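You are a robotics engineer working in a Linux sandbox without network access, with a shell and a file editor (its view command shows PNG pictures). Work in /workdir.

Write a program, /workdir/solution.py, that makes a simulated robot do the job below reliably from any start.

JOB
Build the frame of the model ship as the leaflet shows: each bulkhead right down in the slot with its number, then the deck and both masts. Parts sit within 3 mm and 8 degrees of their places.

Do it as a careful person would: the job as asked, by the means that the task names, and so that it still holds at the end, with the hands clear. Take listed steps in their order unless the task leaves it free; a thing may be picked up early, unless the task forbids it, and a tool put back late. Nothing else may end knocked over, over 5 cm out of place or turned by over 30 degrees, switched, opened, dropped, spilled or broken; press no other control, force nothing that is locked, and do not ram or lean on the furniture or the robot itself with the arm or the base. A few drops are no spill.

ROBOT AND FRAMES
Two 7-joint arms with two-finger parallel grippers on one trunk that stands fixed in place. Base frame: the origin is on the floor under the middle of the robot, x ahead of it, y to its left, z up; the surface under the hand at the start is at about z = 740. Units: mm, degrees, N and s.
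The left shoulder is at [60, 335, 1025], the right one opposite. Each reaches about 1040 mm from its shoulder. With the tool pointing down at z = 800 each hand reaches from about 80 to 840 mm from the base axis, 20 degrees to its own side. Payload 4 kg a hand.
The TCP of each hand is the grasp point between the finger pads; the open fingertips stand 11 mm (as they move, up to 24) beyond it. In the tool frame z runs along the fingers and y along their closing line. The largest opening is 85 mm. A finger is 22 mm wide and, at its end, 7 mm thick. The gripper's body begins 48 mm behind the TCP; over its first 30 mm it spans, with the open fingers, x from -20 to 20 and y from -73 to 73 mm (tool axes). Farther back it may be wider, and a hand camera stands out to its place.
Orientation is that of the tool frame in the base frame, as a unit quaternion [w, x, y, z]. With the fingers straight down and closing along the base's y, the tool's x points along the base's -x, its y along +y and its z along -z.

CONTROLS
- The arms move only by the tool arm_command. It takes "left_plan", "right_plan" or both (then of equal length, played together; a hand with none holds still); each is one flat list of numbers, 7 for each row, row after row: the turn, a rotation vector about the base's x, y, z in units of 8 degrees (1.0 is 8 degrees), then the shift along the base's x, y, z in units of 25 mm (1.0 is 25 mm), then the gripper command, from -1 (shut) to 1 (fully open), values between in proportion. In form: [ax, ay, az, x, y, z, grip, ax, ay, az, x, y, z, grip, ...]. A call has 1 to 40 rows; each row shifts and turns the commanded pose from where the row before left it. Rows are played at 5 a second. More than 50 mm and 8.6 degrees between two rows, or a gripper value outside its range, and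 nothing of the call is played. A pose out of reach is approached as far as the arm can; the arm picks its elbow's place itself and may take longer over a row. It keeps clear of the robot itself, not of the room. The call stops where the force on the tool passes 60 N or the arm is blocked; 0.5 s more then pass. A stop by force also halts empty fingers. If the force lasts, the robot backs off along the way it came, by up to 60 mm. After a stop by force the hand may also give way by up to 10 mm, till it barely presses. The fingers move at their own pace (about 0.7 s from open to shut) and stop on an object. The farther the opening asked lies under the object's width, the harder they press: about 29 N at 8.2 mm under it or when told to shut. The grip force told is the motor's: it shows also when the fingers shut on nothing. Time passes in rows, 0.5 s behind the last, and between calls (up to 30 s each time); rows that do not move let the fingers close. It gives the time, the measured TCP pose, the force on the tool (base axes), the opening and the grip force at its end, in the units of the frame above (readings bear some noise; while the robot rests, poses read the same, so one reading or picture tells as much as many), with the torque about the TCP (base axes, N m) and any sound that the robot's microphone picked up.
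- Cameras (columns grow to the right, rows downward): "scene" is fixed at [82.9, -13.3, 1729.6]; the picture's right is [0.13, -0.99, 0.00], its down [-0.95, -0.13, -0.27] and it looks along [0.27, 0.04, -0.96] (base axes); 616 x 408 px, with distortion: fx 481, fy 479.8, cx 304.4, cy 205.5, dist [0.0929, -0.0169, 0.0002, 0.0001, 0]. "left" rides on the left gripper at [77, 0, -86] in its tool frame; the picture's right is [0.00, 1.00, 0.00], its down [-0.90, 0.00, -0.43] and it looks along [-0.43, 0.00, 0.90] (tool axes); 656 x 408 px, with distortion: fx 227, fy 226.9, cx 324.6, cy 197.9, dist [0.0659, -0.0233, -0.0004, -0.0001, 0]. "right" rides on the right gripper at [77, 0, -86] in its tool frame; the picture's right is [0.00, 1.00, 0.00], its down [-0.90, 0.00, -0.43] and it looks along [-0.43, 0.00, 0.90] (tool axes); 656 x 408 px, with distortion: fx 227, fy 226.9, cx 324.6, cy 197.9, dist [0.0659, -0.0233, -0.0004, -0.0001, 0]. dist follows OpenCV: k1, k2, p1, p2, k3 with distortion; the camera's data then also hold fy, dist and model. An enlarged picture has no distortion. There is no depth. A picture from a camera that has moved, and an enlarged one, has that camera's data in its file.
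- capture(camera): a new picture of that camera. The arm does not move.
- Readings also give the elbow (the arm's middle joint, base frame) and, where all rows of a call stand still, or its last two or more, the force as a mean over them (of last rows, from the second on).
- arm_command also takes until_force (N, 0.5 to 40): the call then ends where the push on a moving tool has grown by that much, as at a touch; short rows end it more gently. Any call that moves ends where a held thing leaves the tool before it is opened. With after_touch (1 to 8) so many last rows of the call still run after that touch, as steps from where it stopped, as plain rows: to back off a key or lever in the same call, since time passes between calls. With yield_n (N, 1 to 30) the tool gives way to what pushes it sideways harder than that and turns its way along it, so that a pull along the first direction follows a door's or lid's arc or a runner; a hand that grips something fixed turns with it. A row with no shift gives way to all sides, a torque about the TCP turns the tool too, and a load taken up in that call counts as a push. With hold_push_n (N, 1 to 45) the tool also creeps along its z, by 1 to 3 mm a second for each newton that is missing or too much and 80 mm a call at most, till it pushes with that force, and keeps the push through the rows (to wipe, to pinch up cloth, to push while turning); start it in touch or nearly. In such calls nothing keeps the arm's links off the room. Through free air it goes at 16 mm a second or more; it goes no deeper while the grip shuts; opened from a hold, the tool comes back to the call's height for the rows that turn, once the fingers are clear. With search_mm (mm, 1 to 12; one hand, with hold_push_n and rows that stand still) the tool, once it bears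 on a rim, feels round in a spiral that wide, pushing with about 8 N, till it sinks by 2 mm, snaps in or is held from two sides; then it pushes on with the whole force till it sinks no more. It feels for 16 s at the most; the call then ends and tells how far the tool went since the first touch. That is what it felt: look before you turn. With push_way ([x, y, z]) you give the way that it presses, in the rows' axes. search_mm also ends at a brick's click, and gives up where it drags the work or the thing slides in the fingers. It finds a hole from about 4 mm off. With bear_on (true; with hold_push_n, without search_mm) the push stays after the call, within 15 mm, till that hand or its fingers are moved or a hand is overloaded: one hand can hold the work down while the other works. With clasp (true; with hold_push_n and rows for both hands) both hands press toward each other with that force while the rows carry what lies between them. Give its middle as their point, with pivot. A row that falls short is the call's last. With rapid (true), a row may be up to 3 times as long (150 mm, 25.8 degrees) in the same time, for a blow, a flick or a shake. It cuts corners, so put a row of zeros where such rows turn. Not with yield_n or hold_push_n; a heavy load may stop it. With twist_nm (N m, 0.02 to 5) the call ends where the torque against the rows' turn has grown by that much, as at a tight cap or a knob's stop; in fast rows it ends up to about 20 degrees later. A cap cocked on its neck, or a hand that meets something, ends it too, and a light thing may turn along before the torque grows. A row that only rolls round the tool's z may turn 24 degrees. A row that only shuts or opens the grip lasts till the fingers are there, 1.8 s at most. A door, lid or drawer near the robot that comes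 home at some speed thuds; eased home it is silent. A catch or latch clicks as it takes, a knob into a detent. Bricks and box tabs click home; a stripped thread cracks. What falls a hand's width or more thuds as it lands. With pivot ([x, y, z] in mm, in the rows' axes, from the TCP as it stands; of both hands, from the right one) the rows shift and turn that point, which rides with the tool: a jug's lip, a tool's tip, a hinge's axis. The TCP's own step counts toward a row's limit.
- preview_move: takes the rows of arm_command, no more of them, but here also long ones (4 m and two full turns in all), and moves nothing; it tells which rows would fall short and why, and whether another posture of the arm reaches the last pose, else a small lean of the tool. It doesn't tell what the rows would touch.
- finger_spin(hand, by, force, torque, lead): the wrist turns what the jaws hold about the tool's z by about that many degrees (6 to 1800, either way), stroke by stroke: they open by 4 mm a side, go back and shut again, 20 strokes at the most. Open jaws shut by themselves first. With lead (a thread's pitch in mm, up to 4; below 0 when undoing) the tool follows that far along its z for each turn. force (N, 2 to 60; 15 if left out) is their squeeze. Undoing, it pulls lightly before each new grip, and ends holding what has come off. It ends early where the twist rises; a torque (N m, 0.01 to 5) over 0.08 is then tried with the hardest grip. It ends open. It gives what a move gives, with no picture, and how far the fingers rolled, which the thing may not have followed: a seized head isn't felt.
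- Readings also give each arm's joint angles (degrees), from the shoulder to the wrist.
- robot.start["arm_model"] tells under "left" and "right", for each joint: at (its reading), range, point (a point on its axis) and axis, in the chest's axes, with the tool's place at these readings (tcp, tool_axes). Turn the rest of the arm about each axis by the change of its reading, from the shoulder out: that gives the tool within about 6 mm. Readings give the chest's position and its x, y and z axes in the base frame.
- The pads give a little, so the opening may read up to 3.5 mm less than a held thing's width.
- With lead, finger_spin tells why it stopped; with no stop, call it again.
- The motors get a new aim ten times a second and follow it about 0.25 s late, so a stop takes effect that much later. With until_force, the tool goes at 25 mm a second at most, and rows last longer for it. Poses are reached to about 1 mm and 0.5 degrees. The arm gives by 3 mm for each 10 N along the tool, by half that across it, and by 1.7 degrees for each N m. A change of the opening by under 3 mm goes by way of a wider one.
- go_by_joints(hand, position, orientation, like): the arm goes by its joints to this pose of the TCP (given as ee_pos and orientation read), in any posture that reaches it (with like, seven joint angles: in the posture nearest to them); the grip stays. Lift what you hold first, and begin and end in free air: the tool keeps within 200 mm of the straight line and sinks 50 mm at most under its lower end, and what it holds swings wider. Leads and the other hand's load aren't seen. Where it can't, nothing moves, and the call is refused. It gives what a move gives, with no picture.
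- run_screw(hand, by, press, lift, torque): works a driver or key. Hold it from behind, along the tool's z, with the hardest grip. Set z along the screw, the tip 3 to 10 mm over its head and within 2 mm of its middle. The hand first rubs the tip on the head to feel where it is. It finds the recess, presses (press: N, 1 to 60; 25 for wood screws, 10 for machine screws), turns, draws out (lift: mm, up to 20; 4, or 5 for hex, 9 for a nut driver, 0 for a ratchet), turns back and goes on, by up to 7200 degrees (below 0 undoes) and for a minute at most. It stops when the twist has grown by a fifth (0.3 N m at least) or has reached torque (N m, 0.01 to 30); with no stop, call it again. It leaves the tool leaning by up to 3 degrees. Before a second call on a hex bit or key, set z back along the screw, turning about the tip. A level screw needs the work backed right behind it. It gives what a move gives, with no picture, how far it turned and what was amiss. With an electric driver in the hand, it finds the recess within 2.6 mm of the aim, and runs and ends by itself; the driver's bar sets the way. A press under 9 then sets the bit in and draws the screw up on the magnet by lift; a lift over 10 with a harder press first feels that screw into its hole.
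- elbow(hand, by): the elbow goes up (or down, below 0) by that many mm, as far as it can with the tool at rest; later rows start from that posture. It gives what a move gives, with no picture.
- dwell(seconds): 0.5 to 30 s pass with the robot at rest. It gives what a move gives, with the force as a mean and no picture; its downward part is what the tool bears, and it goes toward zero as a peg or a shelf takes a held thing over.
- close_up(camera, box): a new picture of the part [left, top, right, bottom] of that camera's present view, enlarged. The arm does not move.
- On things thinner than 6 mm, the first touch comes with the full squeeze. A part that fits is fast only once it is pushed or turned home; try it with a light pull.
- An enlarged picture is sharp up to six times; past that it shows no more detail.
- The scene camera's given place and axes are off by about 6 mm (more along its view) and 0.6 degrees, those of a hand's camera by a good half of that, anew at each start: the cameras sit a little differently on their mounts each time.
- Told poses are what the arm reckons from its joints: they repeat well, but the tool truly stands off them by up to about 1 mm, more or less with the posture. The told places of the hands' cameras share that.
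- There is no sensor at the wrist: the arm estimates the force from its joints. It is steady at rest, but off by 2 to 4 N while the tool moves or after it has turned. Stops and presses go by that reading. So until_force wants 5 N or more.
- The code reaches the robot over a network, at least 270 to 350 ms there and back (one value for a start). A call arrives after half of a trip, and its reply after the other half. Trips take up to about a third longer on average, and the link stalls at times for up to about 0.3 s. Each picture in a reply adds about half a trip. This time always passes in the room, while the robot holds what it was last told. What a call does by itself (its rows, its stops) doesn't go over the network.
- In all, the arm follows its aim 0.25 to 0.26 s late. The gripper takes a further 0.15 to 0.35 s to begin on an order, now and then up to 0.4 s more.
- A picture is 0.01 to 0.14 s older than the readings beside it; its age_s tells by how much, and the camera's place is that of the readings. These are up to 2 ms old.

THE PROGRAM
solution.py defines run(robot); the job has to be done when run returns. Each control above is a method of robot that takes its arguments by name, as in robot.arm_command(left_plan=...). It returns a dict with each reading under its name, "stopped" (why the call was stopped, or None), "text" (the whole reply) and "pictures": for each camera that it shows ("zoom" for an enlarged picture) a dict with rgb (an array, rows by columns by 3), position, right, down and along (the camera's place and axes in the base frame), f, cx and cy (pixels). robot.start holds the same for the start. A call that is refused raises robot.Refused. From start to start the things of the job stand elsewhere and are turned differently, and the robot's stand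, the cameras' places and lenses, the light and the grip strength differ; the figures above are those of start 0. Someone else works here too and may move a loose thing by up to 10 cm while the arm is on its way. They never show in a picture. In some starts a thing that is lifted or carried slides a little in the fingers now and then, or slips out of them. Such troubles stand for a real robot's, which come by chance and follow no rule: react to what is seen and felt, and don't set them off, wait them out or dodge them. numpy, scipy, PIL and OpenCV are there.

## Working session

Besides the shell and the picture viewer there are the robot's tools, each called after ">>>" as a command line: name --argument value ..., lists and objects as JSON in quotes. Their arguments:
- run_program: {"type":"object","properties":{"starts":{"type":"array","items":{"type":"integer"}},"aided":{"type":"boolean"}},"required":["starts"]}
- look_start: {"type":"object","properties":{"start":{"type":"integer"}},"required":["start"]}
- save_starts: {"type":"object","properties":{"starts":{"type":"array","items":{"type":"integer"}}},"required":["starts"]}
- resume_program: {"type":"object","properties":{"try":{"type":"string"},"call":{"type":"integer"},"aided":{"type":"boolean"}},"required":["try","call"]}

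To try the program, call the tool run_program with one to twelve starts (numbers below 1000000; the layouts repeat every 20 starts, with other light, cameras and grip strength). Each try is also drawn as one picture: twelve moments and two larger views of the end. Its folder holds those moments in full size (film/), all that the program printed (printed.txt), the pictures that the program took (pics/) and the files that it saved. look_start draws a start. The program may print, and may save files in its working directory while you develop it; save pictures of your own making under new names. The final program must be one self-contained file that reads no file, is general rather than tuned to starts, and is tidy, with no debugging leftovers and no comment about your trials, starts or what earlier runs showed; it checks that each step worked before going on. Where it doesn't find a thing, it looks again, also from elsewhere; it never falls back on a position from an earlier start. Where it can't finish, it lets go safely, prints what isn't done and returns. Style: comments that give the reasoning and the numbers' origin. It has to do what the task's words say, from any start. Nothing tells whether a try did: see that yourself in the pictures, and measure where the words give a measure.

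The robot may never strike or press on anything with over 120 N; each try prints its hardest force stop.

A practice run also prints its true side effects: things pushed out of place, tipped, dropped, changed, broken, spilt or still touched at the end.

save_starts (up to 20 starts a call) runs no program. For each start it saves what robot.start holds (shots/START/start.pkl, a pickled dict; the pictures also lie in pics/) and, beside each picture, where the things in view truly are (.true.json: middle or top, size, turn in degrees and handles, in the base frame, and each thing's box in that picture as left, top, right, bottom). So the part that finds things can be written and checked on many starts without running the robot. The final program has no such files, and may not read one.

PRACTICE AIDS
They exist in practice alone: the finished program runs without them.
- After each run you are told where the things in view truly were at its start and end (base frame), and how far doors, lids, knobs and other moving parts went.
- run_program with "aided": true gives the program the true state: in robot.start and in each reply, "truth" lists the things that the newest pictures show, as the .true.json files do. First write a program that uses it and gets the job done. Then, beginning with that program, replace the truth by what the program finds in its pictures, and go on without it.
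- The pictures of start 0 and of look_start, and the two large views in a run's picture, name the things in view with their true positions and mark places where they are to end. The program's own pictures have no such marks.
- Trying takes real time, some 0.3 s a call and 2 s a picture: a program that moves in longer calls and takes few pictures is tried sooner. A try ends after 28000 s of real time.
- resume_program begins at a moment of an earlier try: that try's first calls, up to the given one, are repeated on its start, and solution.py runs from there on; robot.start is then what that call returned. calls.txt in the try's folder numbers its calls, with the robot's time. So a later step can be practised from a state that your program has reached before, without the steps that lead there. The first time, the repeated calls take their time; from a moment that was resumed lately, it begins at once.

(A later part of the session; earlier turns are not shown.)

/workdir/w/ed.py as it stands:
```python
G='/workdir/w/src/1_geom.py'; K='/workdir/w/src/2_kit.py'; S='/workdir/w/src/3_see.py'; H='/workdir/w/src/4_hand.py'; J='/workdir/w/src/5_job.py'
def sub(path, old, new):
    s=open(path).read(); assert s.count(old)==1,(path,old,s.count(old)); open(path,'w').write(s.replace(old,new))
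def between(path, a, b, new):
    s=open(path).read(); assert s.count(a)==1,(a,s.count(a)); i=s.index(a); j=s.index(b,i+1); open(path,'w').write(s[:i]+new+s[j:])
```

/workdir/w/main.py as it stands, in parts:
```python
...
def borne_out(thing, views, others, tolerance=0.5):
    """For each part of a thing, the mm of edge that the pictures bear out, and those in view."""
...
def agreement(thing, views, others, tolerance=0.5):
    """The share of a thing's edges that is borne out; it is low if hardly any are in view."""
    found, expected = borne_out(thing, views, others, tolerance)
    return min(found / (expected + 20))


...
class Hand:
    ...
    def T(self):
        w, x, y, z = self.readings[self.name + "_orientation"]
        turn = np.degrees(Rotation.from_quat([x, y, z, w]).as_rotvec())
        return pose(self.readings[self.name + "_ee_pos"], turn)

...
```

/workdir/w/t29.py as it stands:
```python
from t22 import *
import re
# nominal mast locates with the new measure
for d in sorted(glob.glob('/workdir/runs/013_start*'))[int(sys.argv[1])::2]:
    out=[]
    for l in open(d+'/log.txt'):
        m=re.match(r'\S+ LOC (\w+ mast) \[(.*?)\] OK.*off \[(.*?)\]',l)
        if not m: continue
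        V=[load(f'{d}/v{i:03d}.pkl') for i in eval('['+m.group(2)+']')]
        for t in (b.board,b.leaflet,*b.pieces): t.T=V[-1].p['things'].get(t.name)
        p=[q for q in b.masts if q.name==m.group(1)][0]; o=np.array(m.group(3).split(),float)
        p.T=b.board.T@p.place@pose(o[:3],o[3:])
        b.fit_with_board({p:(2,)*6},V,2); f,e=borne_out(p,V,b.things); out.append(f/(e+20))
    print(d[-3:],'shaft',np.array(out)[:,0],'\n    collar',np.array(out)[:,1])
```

```bash
cd /workdir/w; export OMP_NUM_THREADS=1; python3 - <<'E'
from ed import *
sub(S,'''    """The share of a thing's edges that is borne out; it is low if hardly any are in view."""
    found, expected = borne_out(thing, views, others, tolerance)
    return min(found / (expected + 20))''','''    """The share of a thing's edges that is borne out; it is low if hardly any are in view. Of a
    stressed part half as much will do: a mast's white collar may stand against white paper."""
    found, expected = borne_out(thing, views, others, tolerance)
    shares = found / (expected + 20)
    return min(shares[0], 2 * shares[-1])''')
s=open('t29.py').read()
s=s.replace("f,e=borne_out(p,V,b.things); out.append(f/(e+20))","q=inv(b.board.T@p.place)@p.T; out.append((agreement(p,V,b.things),norm(q[:2,3]-o[:2]),q[2,3]-o[2]))").replace("np.array(out)[:,1])","np.array(out)[:,1],'\\n    dz',np.array(out)[:,2])")
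open('t29.py','w').write(s)
E
(timeout 570 python3 t29.py 0 > o0.txt 2>&1 &  timeout 570 python3 t29.py 1 > o1.txt 2>&1; wait); cat o0.txt o1.txt; grep -A60 "== take tall" ../runs/013_start104/log.txt | cut -c1-170 | head -32
```

```text
101 shaft [0.75 0.88 0.87 0.77 0.86 0.77 0.88 0.82 0.8  0.85 0.78 0.89] 
    collar [0.12 0.05 0.07 0.14 0.16 0.01 0.36 0.18 0.18 0.01 0.11 0.05] 
    dz [-0.14  0.04  0.01  0.01 -0.02 -0.22  2.23  2.49  0.15 -0.14  0.03 -0.01]
103 shaft [0.74 0.87 0.87 0.73 0.85 0.78 0.92 0.82 0.77 0.86 0.83 0.91] 
    collar [0.13 0.08 0.   1.02 0.09 0.02 0.05 0.14 0.68 0.15 0.08 0.1 ] 
    dz [-0.14 -0.02  0.02  3.1  -0.05 -0.31  0.05  2.66  2.3  -0.01  0.07 -0.  ]
105 shaft [0.75 0.9  0.88 0.71 0.84 0.72 0.87 0.84 0.8  0.85 0.85 0.89] 
    collar [0.11 0.08 0.04 0.38 0.11 0.05 0.36 0.1  0.52 0.04 0.12 0.12] 
    dz [-0.08  0.07 -0.07  2.79 -0.05 -0.35  2.03  2.41  0.43 -0.07 -0.11 -0.1 ]
107 shaft [0.74 0.9  0.87 0.76 0.83 0.74 0.86 0.8  0.81 0.83 0.8  0.9 ] 
    collar [0.07 0.03 0.02 0.26 0.08 0.05 0.26 0.25 0.09 0.06 0.06 0.03] 
    dz [-0.16  0.02  0.    2.47 -0.04 -0.37  2.2   2.51  2.55 -0.04  0.03  0.02]
102 shaft [0.7  0.91 0.86 0.73 0.86 0.74 0.93 0.82 0.78 0.85 0.81 0.91] 
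    collar [0.12 0.09 0.11 0.56 0.07 0.03 0.02 0.31 0.11 0.01 0.19 0.04] 
    dz [-0.21  0.   -0.04  2.7   0.02 -0.35  0.01  2.4   0.01 -0.13  0.05 -0.06]
104 shaft [0.76 0.82 0.87 0.73 0.85 0.77 0.92 0.83 0.78 0.82 0.78 0.82 0.77 0.82 0.81 0.87 0.87 0.9 ] 
    collar [0.07 0.29 0.09 0.08 0.13 0.09 0.02 0.07 0.1  0.16 0.18 0.08 0.41 0.03 0.23 0.04 0.07 0.13] 
    dz [-0.21  2.72 -0.01  2.64 -0.03 -0.29  0.01  0.11 -0.02  0.05  0.06  0.06  0.16 -0.08  2.35 -0.04 -0.02 -0.03]
106 shaft [0.71 0.9  0.86 0.81 0.87 0.74 0.87 0.82 0.75 0.84 0.84 0.89] 
    collar [0.18 0.07 0.08 0.62 0.06 0.04 0.16 0.28 0.47 0.12 0.16 0.09] 
    dz [-0.03  0.   -0.05  0.29 -0.01 -0.29  2.    2.25  3.04 -0.05  0.09 -0.04]
108 shaft [0.75 0.9  0.88 0.8  0.87 0.76 0.93 0.81 0.78 0.83 0.79 0.89] 
    collar [0.12 0.07 0.07 1.09 0.19 0.06 0.11 0.2  0.52 0.04 0.84 0.14] 
    dz [-0.13 -0.   -0.05  0.52 -0.05 -0.28  0.03  2.48  0.45 -0.12 -0.27 -0.06]
462.4 == take tall mast
465.0   mv l [-177.8  214.4  190.9] hd 0 z [   0    1 -100] ok [-0.2 -0.5  0.3] 0.5 F [1.1, -2.1, 2.0] w 21.6 [-56  20 -86 124  24  57 137]  
465.0 == close_on left tips [  0.   0. 117.] z [ 0.  0. -1.] 7.7 0
468.0   mv l [-177.8  214.7  140.9] hd 0 z [   0    1 -100] ok [ 0.2 -0.4 -0.7] 0.5 F [-0.3, 2.1, -1.7] w 21.6 [-43  24 -73 130  32  48 129] UF 
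469.5   mv l [-177.7  214.5  140.7] hd 0 z [   0    0 -100] ok [ 0.1 -0.3 -0.4] 0.4 F [-1.1, 2.6, -0.8] w 7.6 [-43  24 -73 130  32  48 128]  
471.1   mv l [-177.7  214.4  185.5] hd 0 z [   0    0 -100] ok [-0.3 -0.9  0.2] 0.4 F [-1.7, 2.1, -2.3] w 7.6 [-55  20 -84 125  24  56 137]  
471.1 == set_in left
475.1   mv l [ -0.1  38.  281.5] hd 0 z [   0    0 -100] ok [-0.7 -1.  -0.7] 0.2 F [0.3, 1.1, -0.9] w 7.6 [ -2  38 -61  73  33  87 125]  
478.1   mv r [ -20.1 -112.   210.6] hd 0 z [  0  50 -87] ok [-0.6 -1.5 -0.1] 0.3 F [1.8, -0.8, -1.3] w 10.5 [-24  40 -64 100  12  45 144]  
478.1 LOC tall mast [125, 126] OK agr [0.9, 0.8] brd 0.83 off [-1.1 -0.3 90.8  0.3 -0.1 -0. ] misfit 90.8 B [492.1  50.7 751.3  -0. ] 
481.2   mv l [  0.1  38.4 230.2] hd 0 z [   0    0 -100] ok [-0.1 -0.3 -0.4] 0.3 F [-0.3, 0.1, -0.6] w 7.6 [ -3  41 -59  80  35  79 123]  
481.2 LOC tall mast [127, 128] OK agr [0.82, 0.7] brd 0.84 off [-0.1  0.5 42.4  0.3 -0.1 -0. ] misfit 42.4 B [492.3  50.5 751.1  -0. ] 
485.7   mv l [  0.1  38.6 182.4] hd 0 z [   0    0 -100] SHORT [-0.1  0.1  8. ] 0.2 F [-0.7, -0.5, -1.3] w 7.6 [ -3  43 -58  84  37  73 121] UF 
485.7 LOC tall mast [129, 130] OK agr [0.8, 0.58] brd 0.85 off [ 0.1 -0.2  4.2  0.1  0.   0. ] misfit 4.2 B [492.3  50.5 751.1  -0. ] 
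488.6   mv l [ -0.3  39.  226.4] hd 0 z [   0   -1 -100] ok [-0.7 -0.  -0. ] 0.1 F [-0.2, -0.4, -0.4] w 7.6 [ -3  40 -59  81  35  78 123]  
488.6 LOC tall mast [131, 132] OK agr [0.82, 0.68] brd 0.85 off [-0.7  0.7 39.9  0.  -0.  -0. ] misfit 39.9 B [492.3  50.2 751.   -0. ] 
493.0   mv l [ -0.2  38.6 181.5] hd 0 z [   0   -1 -100] SHORT [0.2 0.1 8.1] 0.1 F [1.8, 1.4, 1.2] w 7.6 [ -3  43 -58  84  37  73 121] UF 
493.0 LOC tall mast [133, 134] OK agr [0.8, 0.59] brd 0.86 off [-0.2  0.1  3.1  0.3  0.2  0. ] misfit 3.1 B [492.2  50.6 751.   -0. ] 
495.9   mv l [ -0.3  38.9 226.5] hd 0 z [   0   -1 -100] ok [-0.1 -0.3 -0.2] 0.5 F [1.3, 2.0, -0.5] w 7.6 [ -3  41 -59  81  34  78 123]  
495.9 LOC tall mast [135, 136] OK agr [0.83, 0.65] brd 0.84 off [-1.  -0.1 39.9 -0.1  0.3 -0. ] misfit 39.9 B [492.3  50.4 751.   -0. ] 
500.4   mv l [ -0.1  38.7 181.4] hd 0 z [   0   -1 -100] SHORT [-0.4 -0.3  7.5] 0.3 F [-1.1, 1.2, 0.6] w 7.6 [ -3  43 -57  84  36  73 122] UF 
500.4 LOC tall mast [137, 138] OK agr [0.8, 0.58] brd 0.83 off [-0.4 -0.3  3.1  0.1  0.   0. ] misfit 3.2 B [492.4  50.5 750.9  -0. ] 
503.4   mv l [ -0.3  38.8 225.9] hd 0 z [   0   -1 -100] ok [0.4 0.2 0.4] 0.3 F [-0.5, -1.1, -0.7] w 7.6 [ -3  40 -59  81  34  78 124]  
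503.4 LOC tall mast [139, 140] OK agr [0.83, 0.65] brd 0.86 off [ 0.6 -0.  40.4 -0.2 -0.2  0. ] misfit 40.4 B [492.3  50.5 751.   -0. ] 
507.9   mv l [ -0.   38.5 180.9] hd 0 z [   0   -1 -100] SHORT [ 0.1 -0.1  8. ] 0.1 F [-2.1, 0.3, 1.3] w 7.6 [ -3  42 -57  84  36  72 122] UF 
507.9 LOC tall mast [141, 142] OK agr [0.85, 0.7] brd 0.86 off [ 0.1 -0.2  0.7  0.2  0.   0. ] misfit 0.8 B [492.3  50.4 750.9  -0. ] 
510.6   mv l [  0.2  38.4 189. ] hd 0 z [   0   -1 -100] ok [0.1 0.  0.1] 0.0 F [-0.1, 0.4, 0.7] w 21.6 [ -3  42 -57  84  36  72 122]  
512.8   mv l [  0.4  38.9 239. ] hd 0 z [   0   -1 -100] ok [0.8 0.5 0.2] 0.0 F [-0.4, 1.0, 0.5] w 21.6 [ -3  40 -59  79  33  79 125]  
512.8 LOC tall mast [143, 144] OK agr [0.8, 0.87] brd 0.86 off [-0.2 -0.7  0.3  0.  -0.  -0. ] misfit 0.8 B [492.3  50.6 750.9  -0. ] 
512.8 == review 
516.7   mv l [-72.7 385.5 229.6] hd 20 z [   0    0 -100] ok [ 0.4  0.6 -0.5] 0.2 F [-0.2, 0.2, 2.1] w 21.6 [-64  26 -66 103  26  68 150]  
519.4   mv r [ -72.2 -394.5  228.6] hd 20 z [   0    0 -100] ok [ 0.   0.3 -0.6] 0.3 F [-3.8, -0.1, -1.0] w 10.5 [-46  20 -57 105  18  65 143]  
```

```bash
cd /workdir; wc -l w/src/*; cat w/src/1_geom.py w/src/2_kit.py
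```

```text
  199 w/src/1_geom.py
  177 w/src/2_kit.py
  272 w/src/3_see.py
  145 w/src/4_hand.py
  699 w/src/5_job.py
 1492 total
"""Builds the frame of the model ship: bulkheads 1 to 8, the deck, then both masts.

Every piece of the kit is described as a few flat plates. A piece is found by matching the edges
of its plates to the edges in the hand cameras' pictures. One hand carries a piece while the other
watches from the side; both cameras see piece and keel together, so their own errors cancel and a
piece that has slid in the fingers is still set in square. Units: mm, degrees, N.
"""
import contextlib
import copy
import functools
import itertools
import operator

import cv2
import numpy as np
from numpy.linalg import inv, norm
from scipy.optimize import linear_sum_assignment
from scipy.spatial.transform import Rotation


# ---------------------------------------------------------------------------------------------
# Poses and shapes
# ---------------------------------------------------------------------------------------------

def pose(shift=(0, 0, 0), turn=(0, 0, 0)):
    """4x4 pose from a shift and a rotation vector; either may be an array of many."""
    shift, turn = np.broadcast_arrays(np.array(shift, float), np.array(turn, float))
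    T = np.zeros(shift.shape[:-1] + (4, 4))
    rotation = Rotation.from_rotvec(np.radians(turn).reshape(-1, 3))
    T[..., :3, :3] = rotation.as_matrix().reshape(shift.shape + (3,))
    T[..., :3, 3] = shift
    T[..., 3, 3] = 1
    return T


def at(x=0, y=0, z=0):
    return pose((x, y, z))


def turned(x=0, y=0, z=0):
    return pose(turn=(x, y, z))


DOWN = turned(y=180)  # fingers down, closing along y, the camera on the robot's side


def turn_of(T):
    return np.degrees(Rotation.from_matrix(T[..., :3, :3]).as_rotvec())


def apply(T, points):
    return np.asarray(points, float) @ T[:3, :3].T + T[:3, 3]


def cross2(a, b):
    return a[..., 0] * b[..., 1] - a[..., 1] * b[..., 0]


class Plate:
    """An outline (and holes) in two axes, drawn out from lo to hi along the third axis. The edges
    of a stressed plate count so many times, and have to be seen apart from the rest of the thing."""

    def __init__(self, axis, lo, hi, *rings, stress=1):
        self.axis, self.stress = "xyz".index(axis), stress
        self.plane = [i for i in range(3) if i != self.axis]
        self.rings = []
        for i, ring in enumerate(rings):
            # The outline runs anticlockwise and holes clockwise: the wood is always to the left.
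            ring = np.array(ring, float)
            anticlockwise = cross2(ring, np.roll(ring, -1, 0)).sum() > 0
            self.rings.append(ring if anticlockwise == (i == 0) else ring[::-1])
        self.corners = np.vstack(self.rings)
        self.sides = np.vstack([np.roll(ring, -1, 0) - ring for ring in self.rings])
        self.lo = self.lift(self.corners.min(0), lo)
        self.hi = self.lift(self.corners.max(0), hi)

    def lift(self, point, height):
        return np.insert(np.array(point, float), self.axis, height)

    def edges(self):
        """Each edge as its two ends and the normals of the two faces that meet in it."""
        lo, hi = self.lo[self.axis], self.hi[self.axis]
        cap = self.lift((0, 0), 1)
        for ring in self.rings:
            ends = np.roll(ring, -1, 0)
            walls = [self.lift((d[1], -d[0]), 0) / norm(d) for d in ends - ring]
            for i, (a, b) in enumerate(zip(ring, ends)):
                yield self.lift(a, lo), self.lift(b, lo), walls[i], -cap
                yield self.lift(a, hi), self.lift(b, hi), walls[i], cap
                yield self.lift(a, lo), self.lift(a, hi), walls[i], walls[i - 1]

    def covers(self, flat):
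        """Even-odd test: which points of the plate's plane lie on it."""
        to = flat[:, None] - self.corners
        straddles = (to[..., 1] < 0) != (to[..., 1] < self.sides[:, 1])
        beside = (cross2(self.sides, to) > 0) == (self.sides[:, 1] > 0)
        return (straddles & beside).sum(1) % 2 == 1

    def contains(self, points):
        inside = ((points > self.lo) & (points < self.hi)).all(1)
        if inside.any():
            inside[inside] = self.covers(points[inside][:, self.plane])
        return inside

    def hit(self, eye, rays):
        """At what multiple of each ray from the eye the plate is entered (inf for a miss)."""
        a, b = (self.lo - eye) / rays, (self.hi - eye) / rays
        enter, leave = np.minimum(a, b).max(1), np.maximum(a, b).min(1)
        result = np.full(len(rays), np.inf)
        near = np.flatnonzero((enter < leave) & (enter > 0))
        if len(near):
            enter, span, way = enter[near], (leave - enter)[near], rays[near][:, self.plane]
            start = eye[self.plane] + enter[:, None] * way
            to = self.corners - start[:, None]
            slant = cross2(way[:, None], self.sides) + 1e-12
            far, along = cross2(to, self.sides) / slant, cross2(to, way[:, None]) / slant
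            far[(far < 0) | (far > span[:, None]) | (along < 0) | (along > 1)] = np.inf
            result[near] = enter + np.where(self.covers(start), 0, far.min(1))
        return result


def box(x0, x1, y0, y1, z0, z1):
    return Plate("z", z0, z1, [(x0, y0), (x1, y0), (x1, y1), (x0, y1)])


def circle(radius, x=0, y=0):
    angles = np.radians(np.arange(0, 360, 22.5))
    return np.c_[x + radius * np.cos(angles), y + radius * np.sin(angles)]


def mirrored(half):
    return list(half) + [(-a, b) for a, b in reversed(half)]


class Thing:
    """Plates with a pose in the base frame, and points spaced along all their edges."""

    def __init__(self, name, plates, spacing=2.0):
        self.name, self.plates, self.T = name, plates, None
        rows = []
        for plate in plates:
            for a, b, face1, face2 in plate.edges():
                length = plate.stress * norm(b - a)
                count = max(1, round(length / spacing))
                steps = (np.arange(count)[:, None] + 0.5) / count
                shared = np.r_[(b - a) / norm(b - a), face1, face2, length / count, plate.stress]
                rows.append(np.c_[a + steps * (b - a), np.tile(shared, (count, 1))])
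        rows = np.vstack(rows)
        self.points, self.tangents, self.face1, self.face2 = np.split(rows[:, :12], 4, axis=1)
        self.lengths, self.parts = rows[:, 12], np.float32(rows[:, 13:] == np.unique(rows[:, 13]))
        self.half = np.ptp(self.points, axis=0) / 2
        self.middle = self.points.min(0) + self.half
        self.radius = norm(self.points - self.middle, axis=1).max()
        # Faces that meet at under 35 degrees are shaded too much alike to show their edge.
        self.sharp = (self.face1 * self.face2).sum(1) < np.cos(np.radians(35))

    @property
    def centre(self):
        return apply(self.T, self.middle)

    @property
    def cloud(self):
        return apply(self.T, self.points)

    def placed(self, T):
        """A copy of the thing at another pose."""
        double = copy.copy(self)
        double.T = T
        return double

    def within(self, points):
        """Those of these points that lie inside the thing."""
        own = apply(inv(self.T), points)
        near = (abs(own - self.middle) < self.half).all(1)
        if near.any():
            near[near] = np.any([plate.contains(own[near]) for plate in self.plates], axis=0)
        return points[near]

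    def overlaps(self, other):
        if (abs(apply(inv(self.T), other.centre) - self.middle) > self.half + other.radius).any():
            return False
        return len(self.within(other.cloud)) > 0 or len(other.within(self.cloud)) > 0

    def showing(self, eye, pick=slice(None)):
        """Weight of each edge point seen from eye (own frame): contour 1, crease 0.5, else 0."""
        front1, front2 = (eye @ face[pick].T > (face[pick] * self.points[pick]).sum(1)
                          for face in (self.face1, self.face2))
        return (front1 ^ front2) + np.float32(0.5) * (front1 & front2 & self.sharp[pick])


def first_hit(things, eye, rays):
    nearest = np.full(len(rays), np.inf)
    for thing in things:
        own_eye, own_rays = apply(inv(thing.T), eye), rays @ thing.T[:3, :3] + 1e-9
        for plate in thing.plates:
            nearest = np.minimum(nearest, plate.hit(own_eye, own_rays))
    return nearest


# ---------------------------------------------------------------------------------------------
# The kit and the gripper. The figures are the pieces' own measured dimensions. Keel axes: origin
# on the mat under the middle of the stand, x away from the printed numbers, y to the stern, z up.
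# ---------------------------------------------------------------------------------------------

# Number: width, depth below the top edge, exponent of the hull line (a superellipse).
BULKHEADS = {1: (52, 41, 1.48), 2: (72, 45, 1.11), 3: (86, 48, 0.83), 4: (96, 49, 0.69),
             5: (90, 48, 0.77), 6: (78, 47, 0.95), 7: (62, 45, 1.24), 8: (44, 42, 1.60)}
SLOTS = {n: 171 - 38 * n for n in BULKHEADS}
# Length and the socket's y: the leaflet puts the tall mast aft and the short one forward.
MASTS = {"short mast": (108, -76), "tall mast": (135, 38)}
DECK_LEVEL, SOCKET_FLOOR = 78, 50
RACKS_Y, RACK_SLOTS_X, RACK_LEVEL = (268, -268), (-110, -58, -6, 46), 60
HOLDERS = ((-178, 215), (-178, -215))
BATTENS_X, BATTEN_LEVEL = -140, 8
BOARD_THICKNESS = 11


def notch(middle, half, top, floor):
    """A slot with a chamfered mouth, as outline points from left to right."""
    side = [(half + 1.7, top), (half, top - 2.6), (half, floor)]
    return [(middle - d, z) for d, z in side] + [(middle + d, z) for d, z in side[::-1]]


def make_board():
    """The board with all that is fixed to it: keel, stand, racks, mast holders, deck battens."""
    keel = [(160.5, 26.6), (-160, 26.6), (-168.2, 37.6), (-173.8, 50.6), (-178, 68.6), (-181, 94.3),
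            (-168.8, 94.3), (-165, 68)]
    cuts = [(y, 2.7, 68, 48) for y in SLOTS.values()]
    cuts += [(y, 4.4, 68, SOCKET_FLOOR) for _, y in MASTS.values()]
    for cut in sorted(cuts):
        keel += notch(*cut)
    keel += [(152, 68), (152, 91.3), (166, 91.3)]
    cheek = [(4.4, 46), (7.6, 46), (7.6, 68), (5.6, 68), (4.4, 65.4)]
    # Fixtures are sunk into the board, which hides their lowest edges: shadows falsify those.
    plates = [box(-207.7, 71.7, -329.6, 329.6, -BOARD_THICKNESS, 0), Plate("x", -2.6, 2.6, keel),
              box(-41.4, 41.4, -181.6, 181.6, -8, 19.1), box(-13.3, 13.3, -150.4, 160.4, 19.1, 25.5)]
    plates += [Plate("y", y - 7, y + 7, [(s * x, z) for x, z in cheek])
               for _, y in MASTS.values() for s in (1, -1)]
    spine = [(62, 50.5), (62, 6), (-126, 6), (-126, 50.5)]
    for x in RACK_SLOTS_X:
        spine += notch(x, 2.8, 50.5, 30)
    for y in RACKS_Y:
        plates += [box(-128, 64, y - 16, y + 16, -8, 6), Plate("y", y - 2.5, y + 2.5, spine)]
    plates += [Plate("z", -8, 22.5, circle(14.2, *place), circle(5.4, *place)) for place in HOLDERS]
    plates += [box(BATTENS_X - 30, BATTENS_X + 30, y - 4, y + 4, -8, BATTEN_LEVEL) for y in (-82, 82)]
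    return Thing("board", plates, 3)


def make_leaflet():
    """An A3 sheet that leans back on a prop. Origin in the middle of its lower edge."""
    return Thing("leaflet", [Plate("y", -210, 210, [(0, 0), (134, 265), (193, 0)])], 4)


def tip_length(opening):
    """How far the fingertips stand beyond the TCP: they swing on links 57.5 mm long."""
    return np.sqrt(57.5 ** 2 - (opening / 2 - 5.7) ** 2) - 33


@functools.lru_cache(None)
def gripper_shape(opening, margin):
    y, tip = opening / 2, tip_length(opening)
    # Half width, outer face, rear end and front end of the pad, its back, knuckle and links.
    finger = [(11, y + 7.5, tip - 38, tip), (7.5, y + 14, tip - 38, tip - 6), (19.5, y + 14, -60, tip - 38),
              (13.5, y + 31.5, -60, tip - 43), (13.5, y / 2 + 50, -60, tip - 65)]
    boxes = [(-x, x, *sorted((s * y, s * outer)), rear, front)
             for x, outer, rear, front in finger for s in (1, -1)]
    palm = (-20, 20, -65 - y / 5, 65 + y / 5, -110, -48)
    wrist, camera = (-45, 45, -45, 45, -350, -78), (45, 108, -24, 24, -135, -72)
    return Thing("hand", [box(x0 - margin, x1 + margin, y0 - margin, y1 + margin, z0, z1)
                          for x0, x1, y0, y1, z0, z1 in boxes + [palm, wrist, camera]], 3)


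def gripper(tool, opening, margin=0):
    return gripper_shape(round(opening), margin).placed(tool)


class Grip:
    """A way to hold a piece: the tool's pose in the piece's axes and the width between the pads.
    The fingers come and go opened by gap more. Among possible grips a low rank is preferred; one
    point of rank weighs as much as one degree of lean."""

    def __init__(self, fingertips, width, gap, rank):
        self.T = fingertips @ at(z=-tip_length(width))
        self.width, self.opening, self.rank = width, min(width + gap, 85), rank


class Piece(Thing):
    """place: its pose in the ship; stands: where the kit keeps such pieces (both in keel axes);
    entry: how far above its place it first meets the ship; turns: those that leave it the same;
    lying: its turns when it lies loose on level ground."""

    def __init__(self, name, plates, place, stands, entry, turns, lying):
        super().__init__(name, plates)
        self.place, self.stands, self.entry, self.lying = place, np.array(stands), entry, np.array(lying)
        self.twins = np.array([turned(z=angle) for angle in turns])
        self.grips, self.last_seen, self.taken_from = [], None, None

    def add_grip(self, fingertips, width, gap, rank):
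        """Adds it for each equal turn of the piece, and with the camera on either side."""
        for twin, flip in itertools.product(self.twins, (0, 180)):
            self.grips.append(Grip(twin @ fingertips @ turned(z=flip), width, gap, rank + flip / 18))

    def lose(self):
        if self.T is not None:
            self.last_seen, self.T = self.centre, None


def make_bulkhead(n):
    """Origin in the middle of the top edge; a horn stands up at either end of that edge."""
    width, depth, power = BULKHEADS[n]
    half, angles = width / 2, np.linspace(0, np.pi / 2, 10)
    horn = [(half - 4, 0), (half - 2.3, 12), (half, 12)]
    hull = list(zip(4.4 + (half - 4.4) * np.cos(angles) ** power, -depth * np.sin(angles) ** power))
    plate = Plate("y", -2.55, 2.55, mirrored(horn + hull + [(2.7, 2.6 - depth), (2.7, -30)]))
    stands = [pose((x, y, RACK_LEVEL), (0, 0, 90)) for y in RACKS_Y for x in RACK_SLOTS_X]
    piece = Piece(f"bulkhead {n}", [plate], at(0, SLOTS[n], DECK_LEVEL), stands, depth - 10, (0, 180),
                  [turned(x=90)])
    # By its faces. Held beside the keel rather than over it, nearly the whole pad lies on the wood.
    pad = np.mgrid[-10:11:4, 0:1, -36:0:4].reshape(3, -1).T
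    beside = 19 if width > 60 else 17
    for x, z, lean in itertools.product((6, beside, 31), (-32, -22, -12), range(-180, 180, 15)):
        tips = at(x, 0, z) @ turned(y=lean) @ DOWN
        on_wood = plate.contains(apply(tips, pad)).mean()
        if on_wood > 0.2 and apply(inv(tips), piece.points)[:, 2].min() > -60:
            piece.add_grip(tips, 5, 10, 60 * (1 - on_wood) + abs(x - beside) / 2 + z * 0.7 + 16)
    # By its top edge and the two tips of its hull, for when it lies flat. Propped on something, it
    # needs a slanting hand; y is how far past the middle of the wood the higher fingertip reaches.
    slants = [(0, 0), (12, 0), (-12, 0), (24, 0), (-24, 0), (0, 15), (0, -15)]
    for x, y, (pitch, roll) in itertools.product((-6, 0, 6), (8, 2, 1, 0), slants):
        deeper = depth / 2 * abs(np.sin(np.radians(pitch)))
        tips = at(x, y + deeper, -depth / 2) @ turned(z=roll) @ turned(x=pitch - 90)
        piece.add_grip(tips, depth, 9, 40 - 10 * min(y, 3) + abs(pitch) + abs(roll))
    # By its two sides, if the fingers open that far.
    for y, roll in itertools.product((8, 2, 1), (0, 15, -15)) if width < 80 else ():
        tips = at(0, y, -2) @ turned(x=roll - 90) @ turned(z=90)
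        piece.add_grip(tips, width, 9, 60 - 10 * min(y, 3) + abs(roll))
    return piece


def make_deck():
    """Origin on the underside. It is held by its cabin, failing that by its faces or its edges."""
    side = [(15.7, 150.2)] + [(BULKHEADS[n][0] / 2 - 5.6, y) for n, y in SLOTS.items()] + [(2.6, -163)]
    holes = [circle(4.7, 0, y) for _, y in MASTS.values()]
    cabin, hatch = box(-14.8, 14.8, -41, 8.7, 3, 17.7), box(-10, 10, 88, 112, 3, 8.7)
    piece = Piece("deck", [Plate("z", 0, 3, mirrored(side), *holes), cabin, hatch], at(z=DECK_LEVEL),
                  [at(BATTENS_X, 5, BATTEN_LEVEL)], 16, (0,), [turned(), turned(y=180)])
    for lean in (0, -20, 20, -40, 40):
        # Leaning, the pad dips a corner, which has to stay over the planks.
        tips = at(0, -16.1, 5 + 11 * abs(np.sin(np.radians(lean))))
        piece.add_grip(tips @ turned(y=lean) @ DOWN, 49.7, 14, 0)
        piece.add_grip(tips @ turned(z=90) @ turned(y=lean) @ DOWN, 29.6, 14, 30)
    for (x, y), s in itertools.product((side[3], side[6]), (1, -1)):
        piece.add_grip(at(s * (x - 20), y, 1.5) @ turned(y=-90 * s) @ turned(z=90), 3, 12, 40)
    for x, y in (side[2], side[6]):
        piece.add_grip(at(0, y, 5) @ turned(z=90), 2 * x + 3, 12, 60)
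    return piece


def make_mast(name):
    """Origin at the foot. It is held by the pin above its collar; once fallen, by its foot, by
    its shaft or, lengthwise in a narrow gap, by the collar's rim."""
    length, y = MASTS[name]
    # Any two straight lines look like the shaft, so it is the collar that has to be borne out.
    collar = Plate("z", length - 24.2, length - 21.8, circle(10.1), stress=3)
    piece = Piece(name, [Plate("z", 0.8, length, circle(3.85)), collar], at(0, y, SOCKET_FLOOR),
                  [at(*place) for place in HOLDERS], 31, range(0, 360, 30), [turned(y=86)])
    piece.add_grip(at(z=length - 18) @ DOWN, 7.7, 14, 0)
    piece.add_grip(at(z=20), 7.7, 14, 30)
    for z, lean, beyond in itertools.product((length - 58, 30), (45, 90, 135), (9, 5, 3)):
        # The pad's leading corner reaches so far beyond the mast's axis.
        x = 11 * abs(np.cos(np.radians(lean))) - beyond
        piece.add_grip(at(x, 0, z) @ turned(y=lean) @ DOWN, 7.7, 12, 50 - 4 * beyond)
    piece.add_grip(at(4.6, 0, length - 23) @ turned(y=90) @ turned(z=90) @ DOWN, 2.4, 12, 90)
    return piece
```

```bash
cd /workdir; cat w/src/3_see.py
```

```text
# ---------------------------------------------------------------------------------------------
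# Seeing
# ---------------------------------------------------------------------------------------------

DIRECTIONS = 12  # edge directions told apart in a search, 15 degrees each
RANDOM = np.random.default_rng(0)


def sample(image, u, v):
    return cv2.remap(image, np.float32(u), np.float32(v), cv2.INTER_LINEAR)


def camera_pose(picture):
    return pose(picture["position"], turn_of(np.array([picture[key] for key in ("right", "down", "along")]).T))


class Mount:
    """How a camera truly sits, relative to its told place."""

    def __init__(self):
        self.T = np.eye(4)


class View:
    """An enlarged (so undistorted) picture, its camera's pose and its colour gradients."""

    def __init__(self, picture, mount, hands):
        self.T = self.told = camera_pose(picture)
        self.mount, self.hands, self.f = mount, hands, picture["f"]
        self.K = np.array([[self.f, 0, picture["cx"]], [0, self.f, picture["cy"]], [0, 0, 1]])
        self.rgb = np.asarray(picture["rgb"])
        self.height, self.width = self.rgb.shape[:2]
        # Relative to the brightness around it, an edge is as strong in shade as in light; the 25
        # keeps grain in the darkest parts from counting.
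        level = cv2.GaussianBlur(np.float32(self.rgb), (0, 0), 1) + 25
        around = cv2.GaussianBlur(level, (0, 0), 6)
        du, dv = (cv2.Sobel(level, cv2.CV_32F, *order) / 8 / around for order in ((1, 0), (0, 1)))
        self.tensor = np.dstack([(du * du).sum(2), (du * dv).sum(2), (dv * dv).sum(2)])
        self.mat = cv2.erode(np.uint8(level[..., 1] > 1.16 * level[..., 0]), np.ones((5, 5), np.uint8))
        self.ignored, self.maps = np.zeros_like(self.mat), {}

    @property
    def camera(self):
        return self.T @ self.mount.T

    def project(self, points):
        image = apply(inv(self.camera), points) @ self.K.T
        depth = np.maximum(image[..., 2], 1e-3)
        return image[..., :2] / depth[..., None], depth

    def within(self, u, v, margin=3):
        return (u > margin) & (v > margin) & (u < self.width - 1 - margin) & (v < self.height - 1 - margin)

    def rays(self, pixels):
        """Rays of depth 1 through these pixels, in the base's axes."""
        return np.c_[pixels, np.ones(len(pixels))] @ inv(self.K).T @ self.camera[:3, :3].T

    def depth_map(self, things):
        """Depth of the nearest of these things or of the hands, for every fourth pixel."""
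        v, u = np.mgrid[0:self.height:4, 0:self.width:4] + 1.5
        rays = self.rays(np.c_[u.ravel(), v.ravel()])
        return first_hit([*things, *self.hands], self.camera[:3, 3], rays).reshape(u.shape)

    def ignore(self, things, printed):
        """Leaves out of searches the edges of these things, and all that is on the printed ones."""
        covered = cv2.resize(np.uint8(np.isfinite(self.depth_map(printed))), (self.width, self.height))
        self.ignored |= cv2.dilate(covered, np.ones((9, 9), np.uint8))
        for thing in things:
            outline = Outline(thing, self, things, 1)
            along = outline.across[:, ::-1] * (1, -1) * 1.5 / outline.pixel[:, None]
            lines = np.stack([outline.pixels - along, outline.pixels + along], 1)
            cv2.polylines(self.ignored, list(np.int32(lines + 0.5)), False, 1, 4)
        self.maps = {}

    def edge_maps(self, shrink):
        """Per direction, how near each cell of shrink x shrink pixels is to an edge (at most 1)."""
        if shrink not in self.maps:
            uu, uv, vv = np.moveaxis(self.tensor, 2, 0)
            across = np.arctan2(2 * uv, uu - vv) / 2
            slope = np.sqrt(np.hypot(uu - vv, 2 * uv))
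            v, u = np.indices(slope.shape)
            ridge = np.ones(slope.shape, bool)
            for s in (1, -1):
                ridge &= slope >= sample(slope, u + s * np.cos(across), v + s * np.sin(across))
            strength = trust(slope) * ridge * (1 - (self.ignored | self.mat))
            small = lambda image: cv2.resize(np.float32(image), None, fx=1 / shrink, fy=1 / shrink,
                                             interpolation=cv2.INTER_AREA)
            bare = cv2.erode(small(self.mat), np.ones((3, 3), np.uint8))
            maps = []
            for k in range(DIRECTIONS):
                off = np.cos(across - k * np.pi / DIRECTIONS)
                lines = small(strength * np.exp(-(off / 0.35) ** 2)) * shrink
                # A blur of 1 cell leaves 0.4 of a line's height. Clutter matches everything,
                # so the wider mean is taken off; no edge of a piece lies on the bare mat.
                near = np.minimum(cv2.GaussianBlur(lines, (0, 0), 1) / 0.4, 1)
                maps.append(near - 0.5 * cv2.GaussianBlur(near, (0, 0), 4) - 0.3 * bare)
            self.maps[shrink] = np.array(maps)
        return self.maps[shrink]


def trust(slope):
    """0 for grain and wood figure, 1 for a clear edge (a step of some 10 % in brightness)."""
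    return np.clip((slope - 0.012) / 0.04, 0, 1)


class Outline:
    """The visible edge points of a thing in a view, with the picture's edges beside each."""

    def __init__(self, thing, view, others, reach):
        camera = view.camera
        eye = camera[:3, 3]
        points = apply(thing.T, thing.points)
        pixels, depth = view.project(points)
        weight = thing.showing(apply(inv(thing.T), eye)) * view.within(*pixels.T)
        keep = np.flatnonzero(weight)
        rays = points[keep] - eye
        keep = keep[first_hit({thing, *others, *view.hands}, eye, rays) > 1 - 0.7 / norm(rays, axis=1)]
        points, self.pixels, depth = points[keep], pixels[keep], depth[keep]
        # Each point is matched only across its edge: along the normal of the plane through the
        # edge and the eye. Distances are in mm along that normal.
        rays = points - eye
        normal = np.cross(rays / norm(rays, axis=1)[:, None], thing.tangents[keep] @ thing.T[:3, :3].T)
        seen_length = norm(normal, axis=1) + 1e-9
        normal /= seen_length[:, None]
        self.weight, self.parts = weight[keep] * thing.lengths[keep] * seen_length, thing.parts[keep]
        own, seen = normal @ thing.T[:3, :3], normal @ camera[:3, :3]
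        self.by_thing = np.c_[own, np.radians(np.cross(thing.points[keep], own))]
        self.by_camera = -np.c_[seen, np.radians(np.cross(apply(inv(camera), points), seen))]
        flat = norm(seen[:, :2], axis=1)
        self.across, self.pixel = seen[:, :2] / flat[:, None], flat * depth / view.f
        self.thing, self.view = thing, view
        self.offsets = self.strengths = np.zeros((0, 1))
        if len(keep):
            self.find_edges(reach)

    def find_edges(self, reach):
        count = int(np.clip(reach / np.median(self.pixel), 3, 60)) + 1
        steps = np.arange(-count, count + 1)
        (u, v), (a, b) = self.pixels.T[..., None], self.across.T[..., None]
        uu, uv, vv = np.moveaxis(sample(self.view.tensor, u + a * steps, v + b * steps), 2, 0)
        power = np.maximum(uu * a * a + 2 * uv * a * b + vv * b * b, 0)
        slope = np.sqrt(power)
        before, here, after = slope[:, :-2], slope[:, 1:-1], slope[:, 2:]
        # An edge counts if it runs within about 25 degrees of the model's.
        parallel = np.clip((power / (uu + vv + 1e-9) - 0.75) / 0.15, 0, 1)[:, 1:-1]
        self.strengths = trust(here) * parallel * ((here > before) & (here >= after))
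        fraction = np.clip((after - before) / (2 * (2 * here - before - after) + 1e-9), -0.5, 0.5)
        self.offsets = (steps[1:-1] + fraction) * self.pixel[:, None]

    def support(self, moved, tolerance):
        """How much each picture edge speaks for its point, once that has moved by so much."""
        tolerance = np.maximum(tolerance, 0.8 * self.pixel)[:, None]
        return self.strengths * np.exp(-0.5 * ((self.offsets - np.c_[moved]) / tolerance) ** 2)


def borne_out(thing, views, others, tolerance=0.5):
    """For each part of a thing, the mm of edge that the pictures bear out, and those in view."""
    found = expected = 0
    for view in views:
        o = Outline(thing, view, others, 3 * tolerance)
        u, v = np.int32(o.pixels.T + 0.5)
        matched = np.minimum(2 * o.support(0, tolerance).max(1), 1) * (1 - view.ignored[v, u])
        found, expected = found + o.weight * matched @ o.parts, expected + o.weight @ o.parts
    return found, expected


def agreement(thing, views, others, tolerance=0.5):
    """The share of a thing's edges that is borne out; it is low if hardly any are in view. Of a
    stressed part half as much will do: a mast's white collar may stand against white paper."""
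    found, expected = borne_out(thing, views, others, tolerance)
    shares = found / (expected + 20)
    return min(shares[0], 2 * shares[-1])


def fit(free, views, others, tolerance=2.0):
    """Moves things, views and mounts until the things' edges lie on those of the pictures.

    free tells for each of them how far it is likely to be off (three shifts, three turns, in its
    own axes). Each point is drawn to all edges near it, and the circle narrows step by step.
    """
    # The told pose of a hand is good to about 1 mm; its turn repeats much better than that.
    free = {**{view: (0.5, 0.5, 0.5, 0.1, 0.1, 0.1) for view in views}, **free}
    columns = {item: slice(6 * i, 6 * i + 6) for i, item in enumerate(free)}
    for view in views:
        view.T = view.told
    origin = {item: item.T for item in free}
    prior = 1 / np.concatenate(list(free.values())) ** 2.0
    total = np.zeros(len(prior))
    for circle_mm in np.geomspace(tolerance, 0.3, 5):
        outlines = [Outline(thing, view, others, 3 * circle_mm)
                    for thing in free if isinstance(thing, Thing) for view in views]
        slopes = [np.zeros((len(o.weight), len(prior))) for o in outlines]
        for o, J in zip(outlines, slopes):
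            J[:, columns[o.thing]] = o.by_thing
            for item in {o.view, o.view.mount} & set(free):
                J[:, columns[item]] = o.by_camera
        step = np.zeros(len(prior))
        for _ in range(6):
            A, b = np.diag(prior), -prior * total
            for o, J in zip(outlines, slopes):
                support = o.support(J @ step, circle_mm)
                votes = support.sum(1) + 1e-9
                # Errors along an edge go together: 10 mm of it count as one reading of 0.3 mm.
                weight = o.weight / 10 * votes / (votes + 0.2) / np.maximum(0.3, 0.7 * o.pixel) ** 2
                A += J.T @ (J * weight[:, None])
                b += J.T @ (weight * (support * o.offsets).sum(1) / votes)
            step = np.linalg.solve(A, b)
        total += step
        for item, column in columns.items():
            item.T = origin[item] @ pose(*total[column].reshape(2, 3))


def scores(thing, poses, view, hidden_beyond, tolerance):
    """How many mm of each part's edges speak for each of many poses, beyond what chance gives."""
    pick = np.random.default_rng(0).permutation(len(thing.points))[:300]
    seen = np.float32(inv(view.camera) @ poses)
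    shrink = int(np.clip(round(tolerance * view.f / abs(np.median(seen[:, 2, 3]))), 1, 16))
    maps = view.edge_maps(shrink)
    points, tangents = np.float32(thing.points[pick].T), np.float32(thing.tangents[pick].T)
    lengths = np.float32(thing.lengths[pick] * len(thing.points) / len(pick) / view.f)
    result = []
    for batch in np.array_split(seen, len(seen) // 200 + 1):
        M = np.float32(view.K) @ batch[:, :3]
        u, v, depth = np.moveaxis(M[..., :3] @ points + M[..., 3:], 1, 0)
        du, dv, dz = np.moveaxis(M[..., :3] @ tangents, 1, 0)
        depth = np.maximum(depth, 1)
        u, v = u / depth, v / depth
        du, dv = du - u * dz, dv - v * dz
        inside = view.within(u, v, shrink + 3)
        u, v = np.int32(u * inside + 0.5), np.int32(v * inside + 0.5)
        direction = np.int32(np.arctan2(dv, du) * (DIRECTIONS / np.pi) + DIRECTIONS + 0.5) % DIRECTIONS
        weight = thing.showing(inv(batch)[:, :3, 3], pick) * lengths * np.sqrt(du * du + dv * dv)
        weight *= inside & (depth < hidden_beyond[v // 4, u // 4])
        result.append((weight * (maps[direction, v // shrink, u // shrink] - 0.1)) @ thing.parts[pick])
    return np.concatenate(result)


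def rater(views, others):
    """A function that rates poses of a thing by these views; its weakest part counts threefold."""
    depths = [view.depth_map(others) + 3 for view in views]

    def rate(thing, poses, tolerance):
        parts = sum(scores(thing, poses.reshape(-1, 4, 4), view, depth, tolerance)
                    for view, depth in zip(views, depths))
        return (parts.sum(1) + 2 * parts.min(1)).reshape(poses.shape[:-2])

    return rate


def scatter(thing, poses, spread, count):
    """Random poses within +-spread (three shifts, three turns about its middle) of given ones."""
    poses = np.reshape(poses, (-1, 1, 4, 4))
    steps = RANDOM.uniform(-1, 1, (len(poses), count, 6)) * spread
    return poses @ pose(steps[..., :3] + thing.middle, steps[..., 3:]) @ pose(-thing.middle)


def search(thing, guesses, freedom, views, others, tolerance):
    """Sets the thing to the pose that matches best. The most promising guesses each climb to their
    own best pose (along the axes marked in freedom) while the match is made ever stricter."""
    rate = rater(views, [other for other in others if other is not thing])
    guesses = np.reshape(guesses, (-1, 4, 4))
    rating = rate(thing, guesses, tolerance)
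    unit = np.repeat([1, np.degrees(1.5 / thing.radius)], 3) * (np.array(freedom) > 0)
    climbers = int(np.clip(len(guesses) / 100, 20, 600))
    for strictness, count in zip(np.geomspace(tolerance, 0.7, 8), np.geomspace(climbers, 5, 8)):
        guesses = guesses[np.argsort(-rating)[:int(count)]]
        brood = np.concatenate([guesses[:, None], scatter(thing, guesses, unit * strictness, 24)], 1)
        rating = rate(thing, brood, strictness)
        guesses, rating = brood[np.arange(len(brood)), rating.argmax(1)], rating.max(1)
    thing.T = guesses[rating.argmax()]
```

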